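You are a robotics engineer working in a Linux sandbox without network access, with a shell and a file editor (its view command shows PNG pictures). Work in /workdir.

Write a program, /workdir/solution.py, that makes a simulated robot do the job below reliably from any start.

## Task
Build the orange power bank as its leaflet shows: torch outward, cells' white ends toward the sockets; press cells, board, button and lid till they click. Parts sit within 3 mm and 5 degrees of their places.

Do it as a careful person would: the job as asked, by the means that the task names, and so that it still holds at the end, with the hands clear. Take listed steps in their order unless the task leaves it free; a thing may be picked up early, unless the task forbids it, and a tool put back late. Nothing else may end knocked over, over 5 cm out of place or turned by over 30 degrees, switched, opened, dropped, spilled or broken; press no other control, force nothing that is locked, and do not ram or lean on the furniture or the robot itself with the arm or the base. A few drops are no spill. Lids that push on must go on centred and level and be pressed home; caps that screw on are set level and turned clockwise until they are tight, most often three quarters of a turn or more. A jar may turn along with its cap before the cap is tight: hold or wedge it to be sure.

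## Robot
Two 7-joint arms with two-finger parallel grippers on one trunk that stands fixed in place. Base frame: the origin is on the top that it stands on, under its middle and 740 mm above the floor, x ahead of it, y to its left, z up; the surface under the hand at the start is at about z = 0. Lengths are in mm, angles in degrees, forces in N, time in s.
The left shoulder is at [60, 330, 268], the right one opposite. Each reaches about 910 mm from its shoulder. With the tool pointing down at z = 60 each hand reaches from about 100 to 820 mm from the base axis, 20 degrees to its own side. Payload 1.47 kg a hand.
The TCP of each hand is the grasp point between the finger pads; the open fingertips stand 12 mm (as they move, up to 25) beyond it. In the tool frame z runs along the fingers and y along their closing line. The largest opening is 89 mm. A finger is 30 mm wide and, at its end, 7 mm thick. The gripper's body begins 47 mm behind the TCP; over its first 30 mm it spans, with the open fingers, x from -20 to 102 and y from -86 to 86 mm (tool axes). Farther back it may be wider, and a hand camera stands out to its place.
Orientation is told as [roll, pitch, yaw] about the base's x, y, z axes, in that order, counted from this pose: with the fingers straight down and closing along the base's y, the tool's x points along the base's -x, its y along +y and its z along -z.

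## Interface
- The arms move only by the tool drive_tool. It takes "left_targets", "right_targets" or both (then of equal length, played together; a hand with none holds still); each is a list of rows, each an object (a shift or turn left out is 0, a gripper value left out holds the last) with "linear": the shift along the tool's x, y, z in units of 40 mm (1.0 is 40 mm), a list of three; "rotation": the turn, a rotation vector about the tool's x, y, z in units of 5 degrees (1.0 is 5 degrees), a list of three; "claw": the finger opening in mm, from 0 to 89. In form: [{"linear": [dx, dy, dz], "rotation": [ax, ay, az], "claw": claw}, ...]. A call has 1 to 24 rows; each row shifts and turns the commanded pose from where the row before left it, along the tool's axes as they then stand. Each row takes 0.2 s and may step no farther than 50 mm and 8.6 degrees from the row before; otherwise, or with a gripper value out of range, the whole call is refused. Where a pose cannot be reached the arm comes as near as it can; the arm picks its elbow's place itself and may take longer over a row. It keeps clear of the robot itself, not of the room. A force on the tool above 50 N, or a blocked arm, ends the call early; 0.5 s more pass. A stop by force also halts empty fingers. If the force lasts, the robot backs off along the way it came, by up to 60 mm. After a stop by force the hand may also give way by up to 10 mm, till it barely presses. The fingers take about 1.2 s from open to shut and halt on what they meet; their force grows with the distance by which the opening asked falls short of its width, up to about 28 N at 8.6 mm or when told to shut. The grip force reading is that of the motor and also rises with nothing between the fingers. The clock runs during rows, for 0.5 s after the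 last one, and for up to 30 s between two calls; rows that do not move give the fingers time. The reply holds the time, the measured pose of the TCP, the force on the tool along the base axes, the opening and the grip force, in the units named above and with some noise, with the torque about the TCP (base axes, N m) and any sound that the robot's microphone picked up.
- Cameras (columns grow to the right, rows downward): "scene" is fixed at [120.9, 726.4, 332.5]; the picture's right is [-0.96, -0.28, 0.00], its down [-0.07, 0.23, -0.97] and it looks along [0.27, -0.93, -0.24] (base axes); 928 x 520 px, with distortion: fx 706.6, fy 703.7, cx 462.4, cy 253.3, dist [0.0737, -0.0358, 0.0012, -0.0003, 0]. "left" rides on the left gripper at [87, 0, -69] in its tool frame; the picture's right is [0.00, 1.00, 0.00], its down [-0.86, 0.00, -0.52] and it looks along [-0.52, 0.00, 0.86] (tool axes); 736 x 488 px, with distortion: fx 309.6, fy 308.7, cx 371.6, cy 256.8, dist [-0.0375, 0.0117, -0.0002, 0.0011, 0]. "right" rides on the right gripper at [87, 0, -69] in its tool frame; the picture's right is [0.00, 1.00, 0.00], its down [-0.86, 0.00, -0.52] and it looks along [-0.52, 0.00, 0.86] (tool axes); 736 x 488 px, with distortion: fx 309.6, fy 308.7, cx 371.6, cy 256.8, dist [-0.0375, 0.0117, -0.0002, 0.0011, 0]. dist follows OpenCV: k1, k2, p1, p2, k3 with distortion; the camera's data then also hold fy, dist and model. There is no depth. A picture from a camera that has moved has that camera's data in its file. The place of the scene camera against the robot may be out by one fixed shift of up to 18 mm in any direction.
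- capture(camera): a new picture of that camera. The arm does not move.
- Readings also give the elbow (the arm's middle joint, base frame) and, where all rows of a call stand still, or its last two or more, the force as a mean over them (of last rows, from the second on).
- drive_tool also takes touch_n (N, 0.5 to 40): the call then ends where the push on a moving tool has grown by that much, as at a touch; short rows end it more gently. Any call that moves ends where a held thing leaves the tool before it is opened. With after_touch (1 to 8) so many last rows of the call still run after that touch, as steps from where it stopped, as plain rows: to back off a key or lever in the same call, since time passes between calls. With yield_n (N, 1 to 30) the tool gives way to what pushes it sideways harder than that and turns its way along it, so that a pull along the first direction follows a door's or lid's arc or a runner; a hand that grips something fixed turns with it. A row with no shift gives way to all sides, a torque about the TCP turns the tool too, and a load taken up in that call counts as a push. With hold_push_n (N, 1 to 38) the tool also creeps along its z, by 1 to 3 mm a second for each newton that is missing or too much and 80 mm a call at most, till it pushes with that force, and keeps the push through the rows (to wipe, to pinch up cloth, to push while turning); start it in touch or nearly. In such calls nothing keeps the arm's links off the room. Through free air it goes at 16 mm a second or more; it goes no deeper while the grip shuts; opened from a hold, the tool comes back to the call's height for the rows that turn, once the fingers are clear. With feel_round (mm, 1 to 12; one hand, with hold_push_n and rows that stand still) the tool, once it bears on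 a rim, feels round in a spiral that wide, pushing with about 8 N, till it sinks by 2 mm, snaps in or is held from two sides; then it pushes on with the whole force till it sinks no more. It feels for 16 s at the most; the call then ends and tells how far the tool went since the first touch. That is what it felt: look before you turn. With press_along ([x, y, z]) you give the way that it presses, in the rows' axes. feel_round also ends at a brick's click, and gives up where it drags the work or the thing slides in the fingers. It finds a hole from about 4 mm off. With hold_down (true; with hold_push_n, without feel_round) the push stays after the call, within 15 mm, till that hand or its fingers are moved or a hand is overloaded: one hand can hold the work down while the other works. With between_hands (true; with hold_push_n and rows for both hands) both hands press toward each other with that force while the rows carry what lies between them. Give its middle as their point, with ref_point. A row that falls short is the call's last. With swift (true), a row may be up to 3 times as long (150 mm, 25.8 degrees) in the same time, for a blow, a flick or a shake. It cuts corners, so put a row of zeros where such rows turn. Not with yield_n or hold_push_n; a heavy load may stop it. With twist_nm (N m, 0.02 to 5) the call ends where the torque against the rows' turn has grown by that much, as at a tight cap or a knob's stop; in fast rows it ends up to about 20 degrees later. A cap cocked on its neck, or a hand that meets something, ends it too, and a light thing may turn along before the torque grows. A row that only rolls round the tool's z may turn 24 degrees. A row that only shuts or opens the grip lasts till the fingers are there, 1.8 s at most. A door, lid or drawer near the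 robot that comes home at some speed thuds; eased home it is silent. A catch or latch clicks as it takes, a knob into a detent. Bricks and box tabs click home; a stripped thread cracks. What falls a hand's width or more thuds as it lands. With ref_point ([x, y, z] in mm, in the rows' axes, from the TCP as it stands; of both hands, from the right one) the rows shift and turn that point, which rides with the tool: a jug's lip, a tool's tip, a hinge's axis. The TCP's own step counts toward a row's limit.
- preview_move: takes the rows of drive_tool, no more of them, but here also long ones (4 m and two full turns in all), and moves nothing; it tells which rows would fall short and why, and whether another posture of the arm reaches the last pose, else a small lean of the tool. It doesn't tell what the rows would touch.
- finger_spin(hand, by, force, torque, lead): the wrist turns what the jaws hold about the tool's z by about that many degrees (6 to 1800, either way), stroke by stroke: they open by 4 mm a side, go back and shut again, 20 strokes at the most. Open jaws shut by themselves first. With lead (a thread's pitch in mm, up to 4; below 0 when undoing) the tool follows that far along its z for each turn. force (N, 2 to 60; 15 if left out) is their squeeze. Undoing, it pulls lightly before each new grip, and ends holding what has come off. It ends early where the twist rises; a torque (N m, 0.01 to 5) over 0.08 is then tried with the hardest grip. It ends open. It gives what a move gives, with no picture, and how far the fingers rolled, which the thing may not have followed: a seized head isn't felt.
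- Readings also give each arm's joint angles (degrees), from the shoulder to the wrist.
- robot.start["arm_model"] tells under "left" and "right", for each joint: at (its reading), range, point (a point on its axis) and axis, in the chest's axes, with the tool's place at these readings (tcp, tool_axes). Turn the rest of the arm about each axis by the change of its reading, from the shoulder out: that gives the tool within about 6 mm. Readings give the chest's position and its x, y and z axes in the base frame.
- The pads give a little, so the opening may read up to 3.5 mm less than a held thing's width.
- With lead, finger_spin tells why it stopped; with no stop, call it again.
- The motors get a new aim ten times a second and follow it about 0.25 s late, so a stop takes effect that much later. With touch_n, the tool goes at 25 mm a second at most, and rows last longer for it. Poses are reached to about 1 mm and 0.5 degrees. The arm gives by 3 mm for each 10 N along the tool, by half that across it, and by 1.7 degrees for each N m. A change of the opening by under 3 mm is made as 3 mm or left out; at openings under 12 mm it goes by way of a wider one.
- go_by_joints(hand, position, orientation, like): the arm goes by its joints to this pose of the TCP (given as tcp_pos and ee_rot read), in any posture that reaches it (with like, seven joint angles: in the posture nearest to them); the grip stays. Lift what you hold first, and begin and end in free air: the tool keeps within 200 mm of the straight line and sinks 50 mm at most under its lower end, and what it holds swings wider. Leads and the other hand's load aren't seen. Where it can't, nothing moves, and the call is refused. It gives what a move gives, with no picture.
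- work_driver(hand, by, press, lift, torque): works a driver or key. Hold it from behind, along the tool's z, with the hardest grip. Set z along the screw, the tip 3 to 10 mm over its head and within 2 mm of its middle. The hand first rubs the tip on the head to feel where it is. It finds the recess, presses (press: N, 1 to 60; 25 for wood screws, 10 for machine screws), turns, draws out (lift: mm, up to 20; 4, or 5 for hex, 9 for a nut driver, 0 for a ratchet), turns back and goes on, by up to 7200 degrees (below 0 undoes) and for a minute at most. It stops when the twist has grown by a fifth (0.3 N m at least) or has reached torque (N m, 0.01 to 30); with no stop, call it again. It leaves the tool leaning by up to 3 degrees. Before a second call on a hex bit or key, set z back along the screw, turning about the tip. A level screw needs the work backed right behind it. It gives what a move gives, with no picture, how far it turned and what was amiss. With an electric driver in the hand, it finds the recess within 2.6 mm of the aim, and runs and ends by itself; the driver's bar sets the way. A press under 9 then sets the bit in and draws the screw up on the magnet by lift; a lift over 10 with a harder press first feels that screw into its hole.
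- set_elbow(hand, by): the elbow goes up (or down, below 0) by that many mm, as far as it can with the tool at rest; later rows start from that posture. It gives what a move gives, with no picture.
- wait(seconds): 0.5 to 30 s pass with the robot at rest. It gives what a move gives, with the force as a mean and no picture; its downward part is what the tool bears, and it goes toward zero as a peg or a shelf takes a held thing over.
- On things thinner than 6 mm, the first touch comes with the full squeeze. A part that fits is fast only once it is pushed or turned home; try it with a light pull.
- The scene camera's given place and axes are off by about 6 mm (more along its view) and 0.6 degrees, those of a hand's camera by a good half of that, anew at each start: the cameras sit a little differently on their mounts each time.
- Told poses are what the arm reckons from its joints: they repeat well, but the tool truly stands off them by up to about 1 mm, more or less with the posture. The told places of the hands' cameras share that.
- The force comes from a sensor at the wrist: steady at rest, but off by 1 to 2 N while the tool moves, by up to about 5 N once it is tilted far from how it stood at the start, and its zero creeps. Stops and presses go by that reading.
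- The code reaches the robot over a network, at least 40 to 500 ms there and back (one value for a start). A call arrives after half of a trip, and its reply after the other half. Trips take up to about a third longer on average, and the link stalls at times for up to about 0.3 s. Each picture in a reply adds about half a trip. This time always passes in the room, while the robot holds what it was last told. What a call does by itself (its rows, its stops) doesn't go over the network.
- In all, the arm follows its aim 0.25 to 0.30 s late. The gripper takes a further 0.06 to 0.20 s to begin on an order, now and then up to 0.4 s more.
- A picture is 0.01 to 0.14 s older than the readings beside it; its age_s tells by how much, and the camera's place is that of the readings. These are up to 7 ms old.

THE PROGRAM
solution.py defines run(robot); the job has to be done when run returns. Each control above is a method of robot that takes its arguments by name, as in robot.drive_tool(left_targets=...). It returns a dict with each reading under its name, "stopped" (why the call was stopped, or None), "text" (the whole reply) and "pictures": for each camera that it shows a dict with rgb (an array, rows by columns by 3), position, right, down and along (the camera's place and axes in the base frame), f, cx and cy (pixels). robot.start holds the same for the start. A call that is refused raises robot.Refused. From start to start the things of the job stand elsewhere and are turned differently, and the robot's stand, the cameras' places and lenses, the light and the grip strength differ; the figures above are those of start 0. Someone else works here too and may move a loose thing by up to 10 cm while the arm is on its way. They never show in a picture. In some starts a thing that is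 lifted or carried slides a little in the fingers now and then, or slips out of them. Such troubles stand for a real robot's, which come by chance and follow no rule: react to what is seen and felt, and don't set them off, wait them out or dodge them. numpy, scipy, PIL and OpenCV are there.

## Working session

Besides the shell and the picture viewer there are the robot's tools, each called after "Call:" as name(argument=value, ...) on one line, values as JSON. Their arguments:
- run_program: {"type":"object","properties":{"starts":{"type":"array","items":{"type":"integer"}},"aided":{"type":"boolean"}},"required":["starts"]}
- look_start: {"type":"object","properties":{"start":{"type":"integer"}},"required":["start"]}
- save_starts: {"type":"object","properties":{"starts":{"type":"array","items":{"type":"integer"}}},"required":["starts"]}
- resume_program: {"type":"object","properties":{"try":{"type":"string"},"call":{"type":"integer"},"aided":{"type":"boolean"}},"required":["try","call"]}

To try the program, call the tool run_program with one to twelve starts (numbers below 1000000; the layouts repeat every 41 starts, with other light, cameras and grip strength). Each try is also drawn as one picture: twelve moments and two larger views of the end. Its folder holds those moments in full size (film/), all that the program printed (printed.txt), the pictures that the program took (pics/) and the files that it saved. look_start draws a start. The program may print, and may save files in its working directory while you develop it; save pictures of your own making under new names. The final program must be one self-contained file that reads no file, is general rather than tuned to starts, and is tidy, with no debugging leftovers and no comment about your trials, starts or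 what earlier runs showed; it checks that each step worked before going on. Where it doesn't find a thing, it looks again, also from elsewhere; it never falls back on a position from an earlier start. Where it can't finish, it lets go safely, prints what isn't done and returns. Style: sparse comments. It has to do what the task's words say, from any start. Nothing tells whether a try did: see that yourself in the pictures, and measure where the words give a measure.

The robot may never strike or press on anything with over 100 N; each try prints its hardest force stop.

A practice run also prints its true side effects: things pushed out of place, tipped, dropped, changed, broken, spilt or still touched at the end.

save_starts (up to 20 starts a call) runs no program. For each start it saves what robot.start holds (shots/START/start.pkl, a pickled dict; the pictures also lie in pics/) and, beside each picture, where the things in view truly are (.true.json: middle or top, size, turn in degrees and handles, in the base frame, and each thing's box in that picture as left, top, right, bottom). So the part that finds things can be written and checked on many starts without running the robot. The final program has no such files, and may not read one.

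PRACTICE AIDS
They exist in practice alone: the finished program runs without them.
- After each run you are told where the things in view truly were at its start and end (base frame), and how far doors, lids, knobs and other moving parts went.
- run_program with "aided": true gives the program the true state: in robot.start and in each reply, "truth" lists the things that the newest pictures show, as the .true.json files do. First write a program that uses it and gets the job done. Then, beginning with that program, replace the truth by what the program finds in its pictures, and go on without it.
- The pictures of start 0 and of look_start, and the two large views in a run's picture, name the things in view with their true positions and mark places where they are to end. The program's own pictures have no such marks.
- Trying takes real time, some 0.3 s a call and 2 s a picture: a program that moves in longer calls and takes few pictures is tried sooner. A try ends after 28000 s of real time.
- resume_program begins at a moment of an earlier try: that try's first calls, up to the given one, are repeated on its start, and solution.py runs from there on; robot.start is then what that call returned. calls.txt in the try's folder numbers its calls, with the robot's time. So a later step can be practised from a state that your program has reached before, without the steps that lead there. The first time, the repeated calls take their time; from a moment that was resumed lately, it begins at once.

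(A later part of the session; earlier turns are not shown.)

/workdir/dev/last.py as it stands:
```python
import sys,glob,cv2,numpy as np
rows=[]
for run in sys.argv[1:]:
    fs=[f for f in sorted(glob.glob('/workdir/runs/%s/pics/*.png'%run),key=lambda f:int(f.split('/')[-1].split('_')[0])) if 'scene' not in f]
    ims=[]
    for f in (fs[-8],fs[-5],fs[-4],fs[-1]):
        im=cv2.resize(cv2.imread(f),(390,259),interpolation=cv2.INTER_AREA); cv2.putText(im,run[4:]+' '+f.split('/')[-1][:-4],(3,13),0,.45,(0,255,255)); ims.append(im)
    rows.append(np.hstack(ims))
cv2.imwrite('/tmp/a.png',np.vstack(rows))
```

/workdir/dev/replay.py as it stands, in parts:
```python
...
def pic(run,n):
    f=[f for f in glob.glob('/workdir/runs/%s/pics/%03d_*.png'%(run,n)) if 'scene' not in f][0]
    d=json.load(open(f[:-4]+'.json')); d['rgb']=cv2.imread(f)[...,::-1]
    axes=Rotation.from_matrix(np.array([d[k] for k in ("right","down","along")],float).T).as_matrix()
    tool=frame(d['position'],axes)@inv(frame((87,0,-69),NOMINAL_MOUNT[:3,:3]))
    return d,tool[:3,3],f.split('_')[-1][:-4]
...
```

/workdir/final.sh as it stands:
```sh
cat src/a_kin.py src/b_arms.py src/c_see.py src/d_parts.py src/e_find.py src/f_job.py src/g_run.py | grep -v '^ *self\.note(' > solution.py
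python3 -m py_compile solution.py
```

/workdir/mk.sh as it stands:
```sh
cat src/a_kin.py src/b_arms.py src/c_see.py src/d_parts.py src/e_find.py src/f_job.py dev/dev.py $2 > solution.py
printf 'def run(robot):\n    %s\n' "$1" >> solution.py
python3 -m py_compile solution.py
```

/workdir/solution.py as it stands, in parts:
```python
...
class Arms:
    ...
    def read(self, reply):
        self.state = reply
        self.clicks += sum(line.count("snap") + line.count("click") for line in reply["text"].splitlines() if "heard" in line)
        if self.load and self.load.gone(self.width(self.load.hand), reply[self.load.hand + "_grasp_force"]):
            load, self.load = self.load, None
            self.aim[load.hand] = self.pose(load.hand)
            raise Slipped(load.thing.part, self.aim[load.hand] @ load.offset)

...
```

Call:
run_program(starts=[39,367,305,306,307,308,309,310,311,312,313])

```text
start 39: the program ran to its end; ended at 968 s after 564 calls; force stops 0; side effects: none; picture: runs/089_start39/film.png
truly, at the start (base frame, mm): orange bank shell middle [365.0, -425.0, 6.0], turned -2.0 degrees; white torch plate middle [271.0, -279.0, 15.0], turned -94.0 degrees; blue contact plate middle [268.0, -317.0, 15.0], turned -94.0 degrees; black socket plate middle [266.0, -355.0, 15.0], turned -94.0 degrees; grey foam pad middle [416.0, -329.0, 15.0], turned -100.0 degrees; grey foam pad middle [477.0, -340.0, 15.0], turned -100.0 degrees; green battery cell middle [155.0, -187.0, 9.0], turned -126.0 degrees; green battery cell middle [316.0, 70.0, 15.0], turned -40.0 degrees; green battery cell middle [449.0, 109.0, 9.0], turned 56.0 degrees; green battery cell middle [157.0, -103.0, 9.0], turned 120.0 degrees; red power board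 middle [466.0, -223.0, 17.0], turned -87.0 degrees; yellow push button middle [462.0, -115.0, 7.0], turned -148.0 degrees; orange bank lid middle [326.0, -128.0, 7.0], turned 164.0 degrees; grey plate rest middle [268.0, -317.0, 5.0], turned -94.0 degrees; foam pad rest middle [446.0, -334.0, 7.0], turned -100.0 degrees; leaflet middle [619.0, -130.0, 133.0], turned -90.0 degrees
truly, at the end (base frame, mm): orange bank shell middle [305.0, -203.0, 6.0], turned -17.0 degrees; white torch plate middle [219.0, -176.0, 14.0], turned -17.0 degrees; yellow push button middle [366.0, -221.0, 21.0], turned -6.0 degrees; orange bank lid middle [305.0, -203.0, 20.0], turned -17.0 degrees; leaflet middle [619.0, 450.0, 133.0], turned -90.0 degrees
The power bank is built.

start 367: the program ran to its end; ended at 798 s after 589 calls; force stops 0; side effects: none; picture: runs/089_start367/film.png
truly, at the start (base frame, mm): orange bank shell middle [365.0, -425.0, 6.0], turned -2.0 degrees; white torch plate middle [271.0, -279.0, 15.0], turned -94.0 degrees; blue contact plate middle [268.0, -317.0, 15.0], turned -94.0 degrees; black socket plate middle [266.0, -355.0, 15.0], turned -94.0 degrees; grey foam pad middle [416.0, -328.0, 15.0], turned -100.0 degrees; grey foam pad middle [477.0, -339.0, 15.0], turned -100.0 degrees; green battery cell middle [155.0, -187.0, 9.0], turned -126.0 degrees; green battery cell middle [316.0, 71.0, 15.0], turned -40.0 degrees; green battery cell middle [448.0, 109.0, 9.0], turned 56.0 degrees; green battery cell middle [157.0, -103.0, 9.0], turned 120.0 degrees; red power board middle [466.0, -222.0, 17.0], turned -87.0 degrees; yellow push button middle [462.0, -115.0, 7.0], turned -148.0 degrees; orange bank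 lid middle [326.0, -128.0, 7.0], turned 164.0 degrees; grey plate rest middle [268.0, -317.0, 5.0], turned -94.0 degrees; foam pad rest middle [446.0, -334.0, 7.0], turned -100.0 degrees; leaflet middle [619.0, -130.0, 133.0], turned -90.0 degrees
truly, at the end (base frame, mm): orange bank shell middle [309.0, -205.0, 6.0], turned -18.0 degrees; white torch plate middle [223.0, -177.0, 14.0], turned -18.0 degrees; yellow push button middle [369.0, -224.0, 21.0], turned 4.0 degrees; orange bank lid middle [309.0, -205.0, 20.0], turned -18.0 degrees; leaflet middle [619.0, 450.0, 133.0], turned -90.0 degrees
The power bank is built.

start 305: the program ran to its end; ended at 816 s after 611 calls; force stops 0; side effects: none; picture: runs/089_start305/film.png
truly, at the start (base frame, mm): orange bank shell middle [293.0, -115.0, 6.0], turned 122.0 degrees; white torch plate middle [241.0, -271.0, 15.0], turned -97.0 degrees; blue contact plate middle [237.0, -309.0, 15.0], turned -97.0 degrees; black socket plate middle [232.0, -346.0, 15.0], turned -97.0 degrees; grey foam pad middle [320.0, -407.0, 15.0], turned -61.0 degrees; grey foam pad middle [374.0, -377.0, 15.0], turned -61.0 degrees; green battery cell middle [346.0, 171.0, 9.0], turned -156.0 degrees; green battery cell middle [99.0, -174.0, 9.0], turned 93.0 degrees; green battery cell middle [163.0, 32.0, 9.0], turned 84.0 degrees; green battery cell middle [456.0, 55.0, 9.0], turned 39.0 degrees; red power board middle [361.0, -284.0, 17.0], turned -92.0 degrees; yellow push button middle [489.0, -164.0, 7.0], turned -70.0 degrees; orange bank lid middle [413.0, -138.0, 7.0], turned -85.0 degrees; leaflet middle [619.0, -146.0, 133.0], turned -88.0 degrees; foam pad rest middle [347.0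, -392.0, 7.0], turned -61.0 degrees; power board rest middle [361.0, -283.0, 7.0], turned -92.0 degrees
truly, at the end (base frame, mm): orange bank shell middle [294.0, -109.0, 6.0], turned 123.0 degrees; white torch plate middle [343.0, -185.0, 14.0], turned 123.0 degrees; blue contact plate middle [303.0, -124.0, 14.0], turned 123.0 degrees; black socket plate middle [245.0, -33.0, 14.0], turned 123.0 degrees; grey foam pad middle [283.0, -93.0, 23.0], turned -57.0 degrees; grey foam pad middle [323.0, -155.0, 23.0], turned -57.0 degrees; green battery cell middle [332.0, -148.0, 12.0], turned 123.0 degrees; green battery cell middle [293.0, -87.0, 12.0], turned 123.0 degrees; green battery cell middle [274.0, -99.0, 12.0], turned 123.0 degrees; green battery cell middle [313.0, -160.0, 12.0], turned 123.0 degrees; red power board middle [255.0, -50.0, 14.0], turned 123.0 degrees; yellow push button middle [260.0, -56.0, 21.0], turned -136.0 degrees; orange bank lid middle [294.0, -109.0, 20.0], turned 123.0 degrees; purple back cover middle [325.0, 450.0, 35.0], turned -90.0 degrees; leaflet middle [619.0, 450.0, 133.0], turned -90.0 degrees; clamped phone middle [329.0, 450.0, 19.0], turned -90.0 degrees
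The power bank is built.

start 306: the program ran to its end; ended at 942 s after 602 calls; force stops 0; side effects: none; picture: runs/089_start306/film.png
truly, at the start (base frame, mm): orange bank shell middle [130.0, -109.0, 6.0], turned 95.0 degrees; white torch plate middle [263.0, -256.0, 15.0], turned -102.0 degrees; blue contact plate middle [255.0, -293.0, 15.0], turned -102.0 degrees; black socket plate middle [247.0, -330.0, 15.0], turned -102.0 degrees; grey foam pad middle [413.0, -331.0, 15.0], turned -85.0 degrees; grey foam pad middle [475.0, -326.0, 15.0], turned -85.0 degrees; green battery cell middle [355.0, 120.0, 9.0], turned -8.0 degrees; green battery cell middle [267.0, -66.0, 9.0], turned 39.0 degrees; green battery cell middle [252.0, 69.0, 13.0], turned -153.0 degrees; green battery cell middle [454.0, 83.0, 9.0], turned -121.0 degrees; red power board middle [352.0, -147.0, 17.0], turned -107.0 degrees; yellow push button middle [364.0, -54.0, 7.0], turned 130.0 degrees; orange bank lid middle [472.0, -130.0, 7.0], turned -96.0 degrees; foam pad rest middle [444.0, -328.0, 7.0], turned -85.0 degrees; grey plate rest middle [255.0, -293.0, 5.0], turned -102.0 degrees; power board rest middle [352.0, -146.0, 7.0], turned -107.0 degrees
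truly, at the end (base frame, mm): orange bank shell middle [172.0, -105.0, 6.0], turned 95.0 degrees; black socket plate middle [165.0, -15.0, 14.0], turned 94.0 degrees; red power board middle [166.0, -34.0, 14.0], turned 95.0 degrees; yellow push button middle [167.0, -43.0, 21.0], turned 121.0 degrees; orange bank lid middle [172.0, -105.0, 20.0], turned 94.0 degrees; leaflet middle [619.0, 450.0, 133.0], turned -90.0 degrees
The power bank is built.

start 307: the program ran to its end; ended at 875 s after 557 calls; force stops 0; side effects: none; picture: runs/089_start307/film.png
truly, at the start (base frame, mm): orange bank shell middle [276.0, -30.0, 6.0], turned 1.0 degrees; white torch plate middle [258.0, -482.0, 15.0], turned -105.0 degrees; blue contact plate middle [248.0, -518.0, 15.0], turned -105.0 degrees; black socket plate middle [238.0, -555.0, 15.0], turned -105.0 degrees; grey foam pad middle [415.0, -559.0, 15.0], turned -97.0 degrees; grey foam pad middle [477.0, -567.0, 15.0], turned -97.0 degrees; green battery cell middle [70.0, -144.0, 9.0], turned 138.0 degrees; green battery cell middle [267.0, -207.0, 11.0], turned 88.0 degrees; green battery cell middle [460.0, -359.0, 9.0], turned 72.0 degrees; green battery cell middle [277.0, -345.0, 9.0], turned 166.0 degrees; red power board middle [343.0, -493.0, 17.0], turned -92.0 degrees; yellow push button middle [243.0, -394.0, 7.0], turned -77.0 degrees; orange bank lid middle [190.0, -296.0, 7.0], turned -90.0 degrees; grey plate rest middle [248.0, -518.0, 5.0], turned -105.0 degrees; white cell rest middle [305.0, -155.0, 3.0], turned -90.0 degrees; power board rest middle [343.0, -492.0, 7.0], turned -92.0 degrees
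truly, at the end (base frame, mm): orange bank shell middle [282.0, -26.0, 6.0], turned 1.0 degrees; red power board middle [353.0, -24.0, 14.0], turned 2.0 degrees; yellow push button middle [345.0, -24.0, 21.0], turned -23.0 degrees; orange bank lid middle [282.0, -26.0, 20.0], turned 1.0 degrees; leaflet middle [619.0, 250.0, 133.0], turned -90.0 degrees; clamped phone middle [329.0, 250.0, 19.0], turned -90.0 degrees
The power bank is built.

start 308: the program ran to its end; ended at 893 s after 599 calls; force stops 0; side effects: none; picture: runs/089_start308/film.png
truly, at the start (base frame, mm): orange bank shell middle [234.0, -254.0, 6.0], turned 5.0 degrees; white torch plate middle [252.0, -428.0, 15.0], turned -85.0 degrees; blue contact plate middle [255.0, -466.0, 15.0], turned -85.0 degrees; black socket plate middle [258.0, -503.0, 15.0], turned -85.0 degrees; grey foam pad middle [417.0, -529.0, 15.0], turned -83.0 degrees; grey foam pad middle [479.0, -521.0, 15.0], turned -83.0 degrees; green battery cell middle [279.0, -353.0, 9.0], turned -49.0 degrees; green battery cell middle [134.0, -424.0, 9.0], turned -108.0 degrees; green battery cell middle [428.0, -133.0, 9.0], turned -143.0 degrees; green battery cell middle [471.0, -448.0, 9.0], turned -8.0 degrees; red power board middle [339.0, -532.0, 17.0], turned -88.0 degrees; yellow push button middle [77.0, -507.0, 7.0], turned 94.0 degrees; orange bank lid middle [400.0, -318.0, 7.0], turned -101.0 degrees; white cell rest middle [305.0, -155.0, 3.0], turned -90.0 degrees; leaflet middle [619.0, 250.0, 133.0], turned -90.0 degrees; grey plate rest middle [255.0, -466.0, 5.0], turned -85.0 degrees
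truly, at the end (base frame, mm): orange bank shell middle [260.0, -251.0, 6.0], turned -9.0 degrees; black socket plate middle [349.0, -266.0, 14.0], turned -9.0 degrees; yellow push button middle [322.0, -261.0, 21.0], turned 174.0 degrees; orange bank lid middle [260.0, -251.0, 20.0], turned -9.0 degrees; red scrap tray middle [380.0, 405.0, 10.0], turned -90.0 degrees; port board rest middle [265.0, 385.0, 7.0], turned -90.0 degrees; purple back cover middle [325.0, 250.0, 35.0], turned -90.0 degrees; leaflet middle [619.0, 250.0, 133.0], turned -90.0 degrees; clamped phone middle [329.0, 250.0, 19.0], turned -90.0 degrees
The power bank is built.

start 309: the program ran to its end; ended at 872 s after 562 calls; force stops 0; side effects: none; picture: runs/089_start309/film.png
truly, at the start (base frame, mm): orange bank shell middle [327.0, -132.0, 6.0], turned -81.0 degrees; white torch plate middle [220.0, -208.0, 15.0], turned -72.0 degrees; blue contact plate middle [232.0, -244.0, 15.0], turned -72.0 degrees; black socket plate middle [244.0, -280.0, 15.0], turned -72.0 degrees; grey foam pad middle [341.0, -377.0, 15.0], turned -80.0 degrees; grey foam pad middle [402.0, -366.0, 15.0], turned -80.0 degrees; green battery cell middle [185.0, -12.0, 13.0], turned -122.0 degrees; green battery cell middle [344.0, 95.0, 9.0], turned -96.0 degrees; green battery cell middle [105.0, 105.0, 9.0], turned -161.0 degrees; green battery cell middle [224.0, -111.0, 9.0], turned 121.0 degrees; red power board middle [355.0, -278.0, 17.0], turned -81.0 degrees; yellow push button middle [422.0, -257.0, 7.0], turned -155.0 degrees; orange bank lid middle [437.0, -73.0, 7.0], turned -96.0 degrees; leaflet middle [622.0, -147.0, 133.0], turned -90.0 degrees;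 foam pad rest middle [372.0, -371.0, 7.0], turned -80.0 degrees; power board rest middle [355.0, -278.0, 7.0], turned -81.0 degrees
truly, at the end (base frame, mm): orange bank shell middle [329.0, -138.0, 6.0], turned -81.0 degrees; yellow push button middle [339.0, -200.0, 21.0], turned -117.0 degrees; orange bank lid middle [329.0, -138.0, 20.0], turned -81.0 degrees; purple back cover middle [325.0, 450.0, 35.0], turned -90.0 degrees; leaflet middle [619.0, 450.0, 133.0], turned -90.0 degrees; clamped phone middle [329.0, 450.0, 19.0], turned -90.0 degrees; red scrap tray middle [380.0, 605.0, 10.0], turned -90.0 degrees; port board rest middle [265.0, 585.0, 7.0], turned -90.0 degrees
The power bank is built.

start 310: the program ran to its end; ended at 947 s after 624 calls; force stops 0; side effects: none; picture: runs/089_start310/film.png
truly, at the start (base frame, mm): orange bank shell middle [60.0, -164.0, 6.0], turned 110.0 degrees; white torch plate middle [272.0, -307.0, 15.0], turned -110.0 degrees; blue contact plate middle [259.0, -343.0, 15.0], turned -110.0 degrees; black socket plate middle [247.0, -379.0, 15.0], turned -110.0 degrees; grey foam pad middle [415.0, -373.0, 15.0], turned -88.0 degrees; grey foam pad middle [477.0, -371.0, 15.0], turned -88.0 degrees; green battery cell middle [279.0, -153.0, 9.0], turned -83.0 degrees; green battery cell middle [488.0, -148.0, 9.0], turned 86.0 degrees; green battery cell middle [430.0, 8.0, 9.0], turned 171.0 degrees; green battery cell middle [366.0, -206.0, 9.0], turned -18.0 degrees; red power board middle [364.0, -276.0, 17.0], turned -70.0 degrees; orange bank lid middle [472.0, -497.0, 7.0], turned 0.0 degrees; leaflet middle [619.0, -230.0, 133.0], turned -90.0 degrees; white cell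 rest middle [305.0, -55.0, 3.0], turned -90.0 degrees; grey plate rest middle [259.0, -343.0, 5.0], turned -110.0 degrees; foam pad rest middle [446.0, -372.0, 7.0], turned -88.0 degrees
truly, at the end (base frame, mm): orange bank shell middle [157.0, -143.0, 6.0], turned 94.0 degrees; yellow push button middle [153.0, -80.0, 21.0], turned -21.0 degrees; orange bank lid middle [157.0, -143.0, 20.0], turned 94.0 degrees; red scrap tray middle [380.0, 505.0, 10.0], turned -90.0 degrees; purple back cover middle [325.0, 350.0, 35.0], turned -90.0 degrees; leaflet middle [619.0, 350.0, 133.0], turned -90.0 degrees; port board rest middle [265.0, 485.0, 7.0], turned -90.0 degrees; clamped phone middle [329.0, 350.0, 19.0], turned -90.0 degrees
The power bank is built.

start 311: the program ran to its end; ended at 791 s after 574 calls; force stops 0; side effects: none; picture: runs/089_start311/film.png
truly, at the start (base frame, mm): orange bank shell middle [333.0, -113.0, 6.0], turned -97.0 degrees; white torch plate middle [151.0, -130.0, 15.0], turned -98.0 degrees; blue contact plate middle [146.0, -168.0, 15.0], turned -98.0 degrees; black socket plate middle [140.0, -206.0, 15.0], turned -98.0 degrees; grey foam pad middle [424.0, -288.0, 15.0], turned -93.0 degrees; grey foam pad middle [486.0, -291.0, 15.0], turned -93.0 degrees; green battery cell middle [436.0, 154.0, 9.0], turned 179.0 degrees; green battery cell middle [237.0, -114.0, 9.0], turned 3.0 degrees; green battery cell middle [479.0, -47.0, 9.0], turned 112.0 degrees; green battery cell middle [155.0, 49.0, 9.0], turned -176.0 degrees; red power board middle [335.0, -260.0, 17.0], turned -69.0 degrees; yellow push button middle [443.0, -377.0, 7.0], turned -174.0 degrees; orange bank lid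 middle [415.0, -120.0, 7.0], turned -90.0 degrees; power board rest middle [335.0, -259.0, 7.0], turned -69.0 degrees; foam pad rest middle [455.0, -289.0, 7.0], turned -93.0 degrees; leaflet middle [624.0, -113.0, 133.0], turned -90.0 degrees
truly, at the end (base frame, mm): orange bank shell middle [331.0, -117.0, 6.0], turned -97.0 degrees; white torch plate middle [343.0, -27.0, 14.0], turned -97.0 degrees; blue contact plate middle [333.0, -100.0, 14.0], turned -98.0 degrees; black socket plate middle [319.0, -207.0, 14.0], turned -97.0 degrees; grey foam pad middle [338.0, -64.0, 23.0], turned -97.0 degrees; grey foam pad middle [328.0, -136.0, 23.0], turned -97.0 degrees; green battery cell middle [349.0, -66.0, 12.0], turned -98.0 degrees; green battery cell middle [327.0, -63.0, 12.0], turned -98.0 degrees; green battery cell middle [340.0, -137.0, 12.0], turned -97.0 degrees; green battery cell middle [318.0, -134.0, 12.0], turned -98.0 degrees; red power board middle [322.0, -188.0, 14.0], turned -97.0 degrees; yellow push button middle [323.0, -179.0, 21.0], turned -160.0 degrees; orange bank lid middle [331.0, -117.0, 20.0], turned -97.0 degrees; leaflet middle [619.0, 450.0, 133.0], turned -90.0 degrees
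The power bank is built.

start 312: the program ran to its end; ended at 754 s after 536 calls; force stops 0; side effects: none; picture: runs/089_start312/film.png
truly, at the start (base frame, mm): orange bank shell middle [272.0, -65.0, 6.0], turned -11.0 degrees; white torch plate middle [205.0, -229.0, 15.0], turned -94.0 degrees; blue contact plate middle [202.0, -267.0, 15.0], turned -94.0 degrees; grey foam pad middle [414.0, -303.0, 15.0], turned -93.0 degrees; grey foam pad middle [476.0, -306.0, 15.0], turned -93.0 degrees; green battery cell middle [161.0, 68.0, 9.0], turned -179.0 degrees; green battery cell middle [201.0, 36.0, 9.0], turned -92.0 degrees; green battery cell middle [415.0, 138.0, 9.0], turned -134.0 degrees; green battery cell middle [302.0, -198.0, 9.0], turned 7.0 degrees; red power board middle [332.0, -316.0, 17.0], turned -90.0 degrees; yellow push button middle [458.0, -403.0, 7.0], turned 23.0 degrees; orange bank lid middle [452.0, -98.0, 7.0], turned -101.0 degrees; foam pad rest middle [445.0, -305.0, 7.0], turned -93.0 degrees; power board rest middle [332.0, -316.0, 7.0], turned -90.0 degrees; white cell rest middle [305.0, 45.0, 3.0], turned -90.0 degrees; leaflet middle [618.0, -102.0, 133.0], turned -88.0 degrees
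truly, at the end (base frame, mm): orange bank shell middle [273.0, -64.0, 6.0], turned -12.0 degrees; white torch plate middle [184.0, -45.0, 14.0], turned -12.0 degrees; blue contact plate middle [257.0, -60.0, 14.0], turned -12.0 degrees; black socket plate middle [362.0, -82.0, 14.0], turned -12.0 degrees; green battery cell middle [289.0, -79.0, 12.0], turned -12.0 degrees; green battery cell middle [218.0, -64.0, 12.0], turned -12.0 degrees; green battery cell middle [294.0, -57.0, 12.0], turned -12.0 degrees; green battery cell middle [223.0, -42.0, 12.0], turned -12.0 degrees; red power board middle [343.0, -78.0, 14.0], turned -11.0 degrees; yellow push button middle [335.0, -77.0, 21.0], turned -61.0 degrees; orange bank lid middle [273.0, -64.0, 20.0], turned -12.0 degrees; purple back cover middle [325.0, 450.0, 35.0], turned -90.0 degrees; leaflet middle [619.0, 450.0, 133.0], turned -90.0 degrees; clamped phone middle [329.0, 450.0, 19.0], turned -90.0 degrees; red scrap tray middle [380.0, 605.0, 10.0], turned -90.0 degrees; port board rest middle [265.0, 585.0, 7.0], turned -90.0 degrees
The power bank is built.

start 313: the program ran to its end; ended at 752 s after 629 calls; force stops 0; side effects: none; picture: runs/089_start313/film.png
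truly, at the start (base frame, mm): orange bank shell middle [390.0, -414.0, 6.0], turned -174.0 degrees; white torch plate middle [174.0, -235.0, 15.0], turned -71.0 degrees; blue contact plate middle [187.0, -271.0, 15.0], turned -71.0 degrees; black socket plate middle [199.0, -307.0, 15.0], turned -71.0 degrees; grey foam pad middle [414.0, -298.0, 15.0], turned -83.0 degrees; grey foam pad middle [475.0, -291.0, 15.0], turned -83.0 degrees; green battery cell middle [340.0, 127.0, 9.0], turned 142.0 degrees; green battery cell middle [214.0, -74.0, 9.0], turned -58.0 degrees; green battery cell middle [277.0, -247.0, 9.0], turned 103.0 degrees; green battery cell middle [354.0, -54.0, 9.0], turned 61.0 degrees; red power board middle [342.0, -284.0, 17.0], turned -84.0 degrees; yellow push button middle [302.0, -342.0, 7.0], turned -61.0 degrees; orange bank lid middle [388.0, -133.0, 7.0], turned 1.0 degrees; leaflet middle [621.0, -154.0, 133.0], turned -89.0 degrees; power board rest middle [342.0, -283.0, 7.0], turned -84.0 degrees; white cell rest middle [305.0, 45.0, 3.0], turned -90.0 degrees
truly, at the end (base frame, mm): orange bank shell middle [450.0, 25.0, 6.0], turned -100.0 degrees; red power board middle [437.0, -45.0, 14.0], turned -100.0 degrees; yellow push button middle [439.0, -37.0, 21.0], turned 61.0 degrees; orange bank lid middle [450.0, 25.0, 20.0], turned -100.0 degrees; purple back cover middle [325.0, 450.0, 35.0], turned -90.0 degrees; leaflet middle [619.0, 450.0, 133.0], turned -90.0 degrees; clamped phone middle [329.0, 450.0, 19.0], turned -90.0 degrees; red scrap tray middle [380.0, 605.0, 10.0], turned -90.0 degrees
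The power bank is built.
```

```bash
cd /workdir; cmp solution.py runs/089_start313/solution.py && echo same; grep -nE "note\(|open\(|truth|pickle|imwrite" solution.py | head; python3 dev/last.py 089_start39 089_start367 089_start305 089_start306 089_start307 089_start308; cp /tmp/a.png /tmp/a1.png; python3 dev/last.py 089_start309 089_start310 089_start311 089_start312 089_start313; cp /tmp/a.png /tmp/a2.png; cat dev/sheet.py; cat > /tmp/sl.py <<'E'
exec(open('/workdir/dev/replay.py').read())
for r in sorted(glob.glob('/workdir/runs/089_*')):
    run=r.split('/')[-1]
    L=[l.split() for l in open(r+'/calls.txt')]
    lone=[(L[i][0],L[i][1]) for i in range(len(L)-1) if L[i][-1]=='wait' and L[i+1][-1]!='capture']
    ns=sorted(int(f.split('/')[-1].split('_')[0]) for f in glob.glob(r+'/pics/*.png')); ns=[n for n in ns if n>4]
    high=[n for n in ns if pic(run,n)[1][2]>108]
    print(run,'waits after a slip',lone,'high views',high)
E
sh mk.sh 'attempt(Dev(robot))'; python3 /tmp/sl.py; sh final.sh; cmp solution.py runs/089_start313/solution.py && echo same
```

```text
same
import sys,glob,cv2,numpy as np
run,a,b=sys.argv[1],int(sys.argv[2]),int(sys.argv[3]); sc=float(sys.argv[4]) if len(sys.argv)>4 else .35
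fs=[f for f in sorted(glob.glob('/workdir/runs/%s/pics/*.png'%run),key=lambda f:int(f.split('/')[-1].split('_')[0])) if a<=int(f.split('/')[-1].split('_')[0])<=b and 'scene' not in f]
ims=[]
for f in fs:
    im=cv2.resize(cv2.imread(f),None,fx=sc,fy=sc,interpolation=cv2.INTER_AREA); cv2.putText(im,f.split('/')[-1][:-4],(3,13),0,.45,(0,255,255)); ims.append(im)
n=1560//ims[0].shape[1]; ims+=[0*ims[0]]*(-len(ims)%n)
cv2.imwrite('/tmp/a.png',np.vstack([np.hstack(ims[i:i+n]) for i in range(0,len(ims),n)]))
089_start305 waits after a slip [] high views [10, 14, 17, 21, 26, 31, 274, 277, 280, 285, 289, 512, 516, 519, 522]
089_start306 waits after a slip [('220', '343.9')] high views [11, 14, 18, 21, 26, 31, 259, 262, 266, 270, 273, 538, 542, 545, 548]
089_start307 waits after a slip [] high views [13, 16, 20, 23, 31, 35, 38, 42, 47, 53, 58]
089_start308 waits after a slip [] high views [13, 17, 20, 24, 32, 35, 39, 42, 47]
089_start309 waits after a slip [('201', '324.4')] high views [12, 15, 19, 22, 27, 32, 238, 241, 244, 248, 253]
089_start310 waits after a slip [] high views [10, 14, 17, 21, 26, 31, 34, 37, 41, 358, 361, 365, 370, 374, 473, 476, 479, 482]
089_start311 waits after a slip [] high views [10, 14, 17, 21, 26, 31, 388, 392, 395, 398, 466, 469, 472, 476, 480]
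089_start312 waits after a slip [] high views [11, 14, 18, 21, 26, 31, 392, 395, 398, 401]
089_start313 waits after a slip [] high views [12, 15, 19, 22, 27, 32, 38, 42, 45, 49]
089_start367 waits after a slip [] high views [12, 15, 19, 22, 27, 32, 38, 42, 45, 49]
089_start39 waits after a slip [] high views [11, 14, 18, 22, 27, 32, 39, 42, 46, 50]
same
```

View /tmp/a1.png

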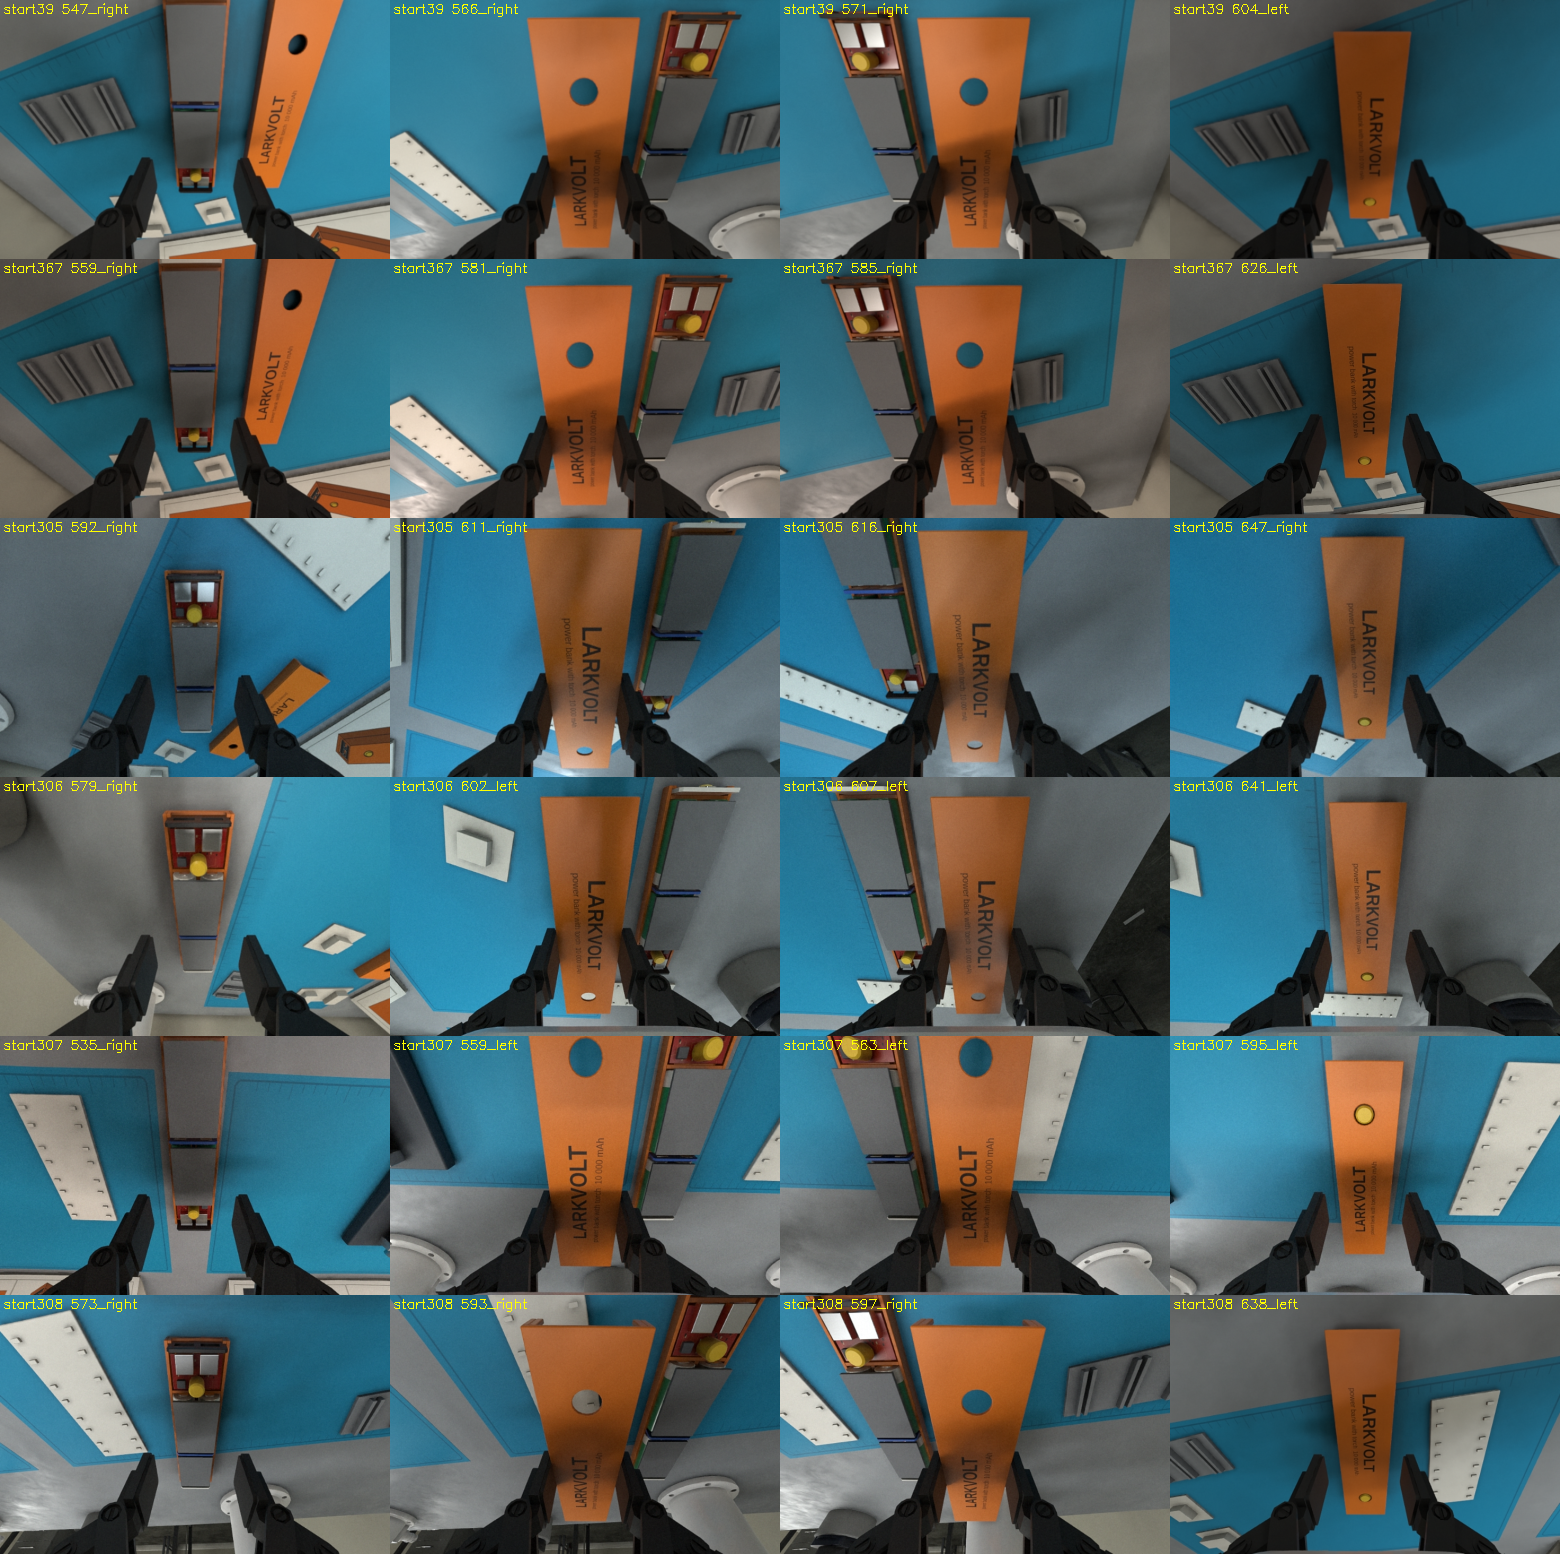

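View /tmp/a2.png

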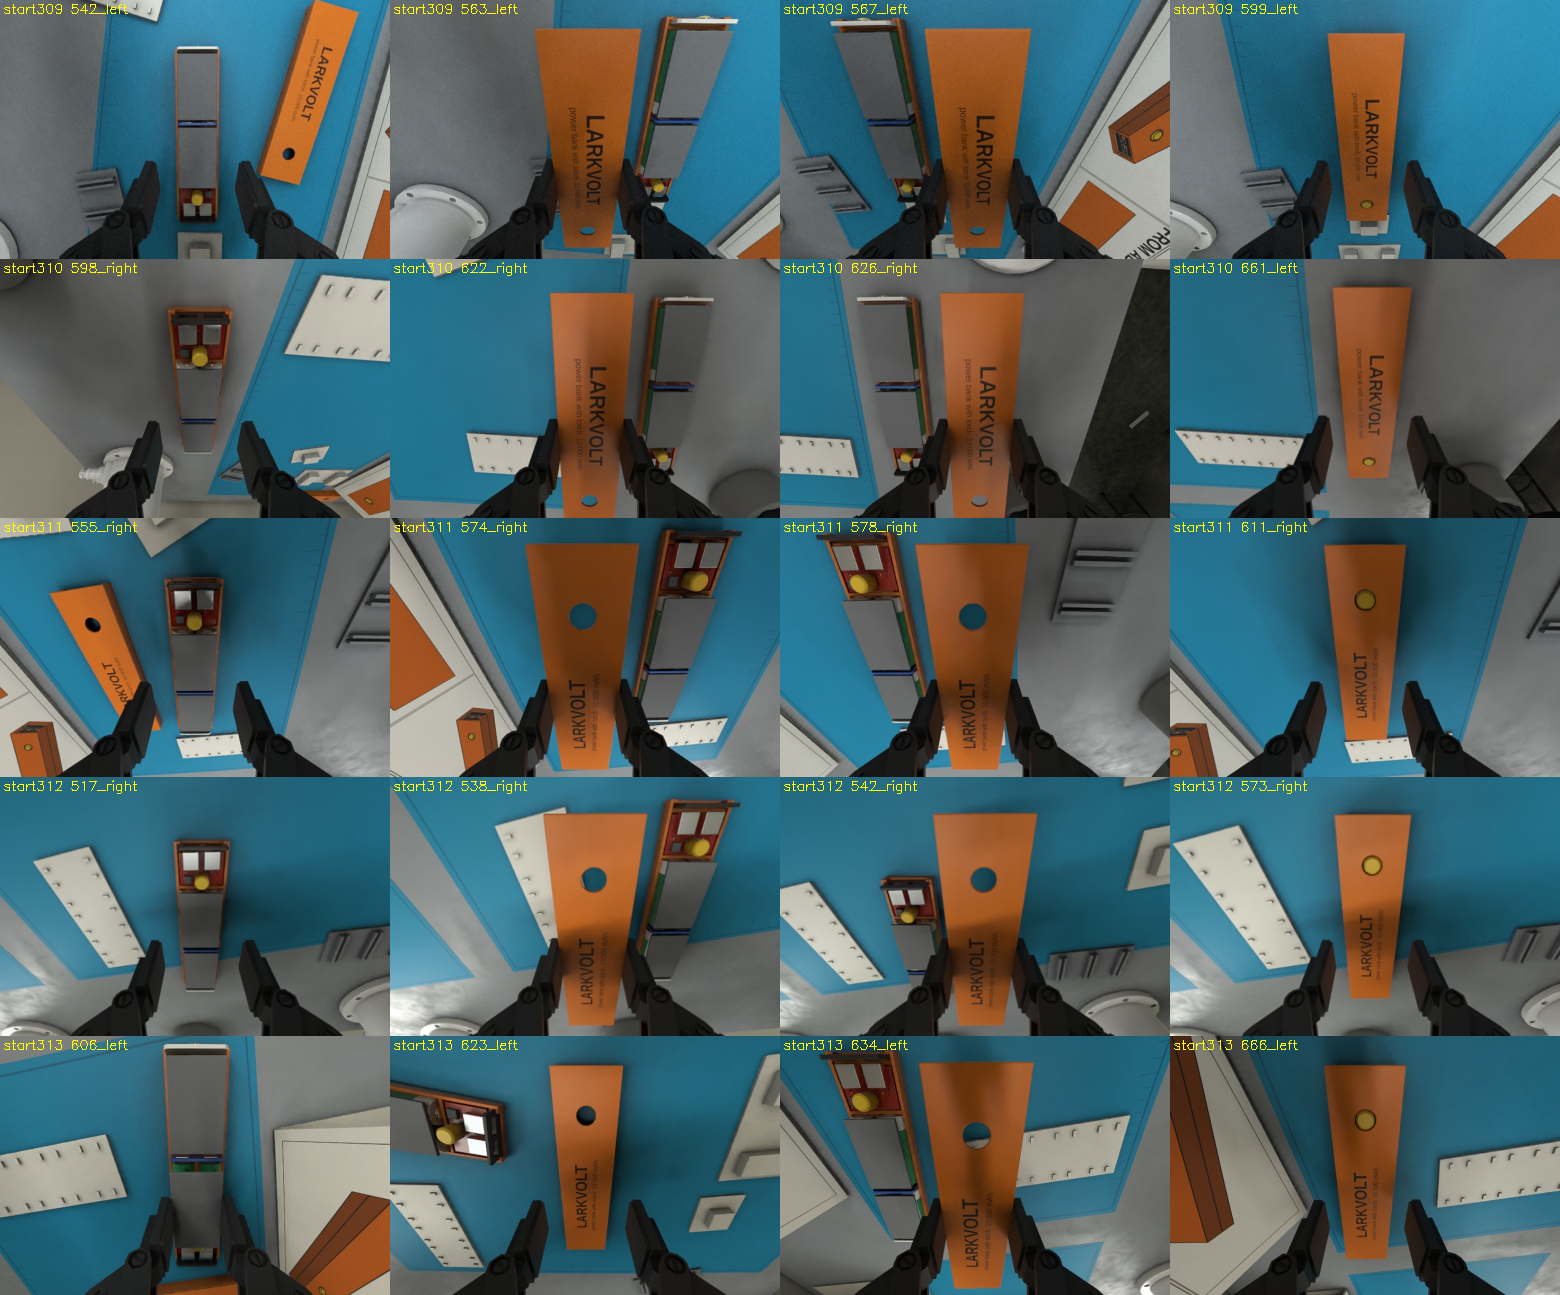

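```bash
cd /workdir; cat > /tmp/m.py <<'E'
import glob,cv2,numpy as np
rows=[]
for s,n in ((305,274),(305,512),(306,259),(306,538),(309,238),(310,358),(310,473),(311,388),(311,466),(312,392)):
    fs=[f for f in sorted(glob.glob('/workdir/runs/089_start%d/pics/*.png'%s),key=lambda f:int(f.split('/')[-1].split('_')[0])) if 'scene' not in f]
    i=[int(f.split('/')[-1].split('_')[0]) for f in fs].index(n); ims=[]
    for f in (fs[i-2],fs[i-1],fs[i],fs[i+1]):
        im=cv2.resize(cv2.imread(f),(440,292),interpolation=cv2.INTER_AREA); cv2.putText(im,'%d %s'%(s,f.split('/')[-1][:-4]),(3,13),0,.45,(0,255,255)); ims.append(im)
    rows.append(np.hstack(ims))
cv2.imwrite('/tmp/a1.png',np.vstack(rows[:5])); cv2.imwrite('/tmp/a2.png',np.vstack(rows[5:]))
E
python3 /tmp/m.py; cp -r src src_089
```

```text
(no output)
```

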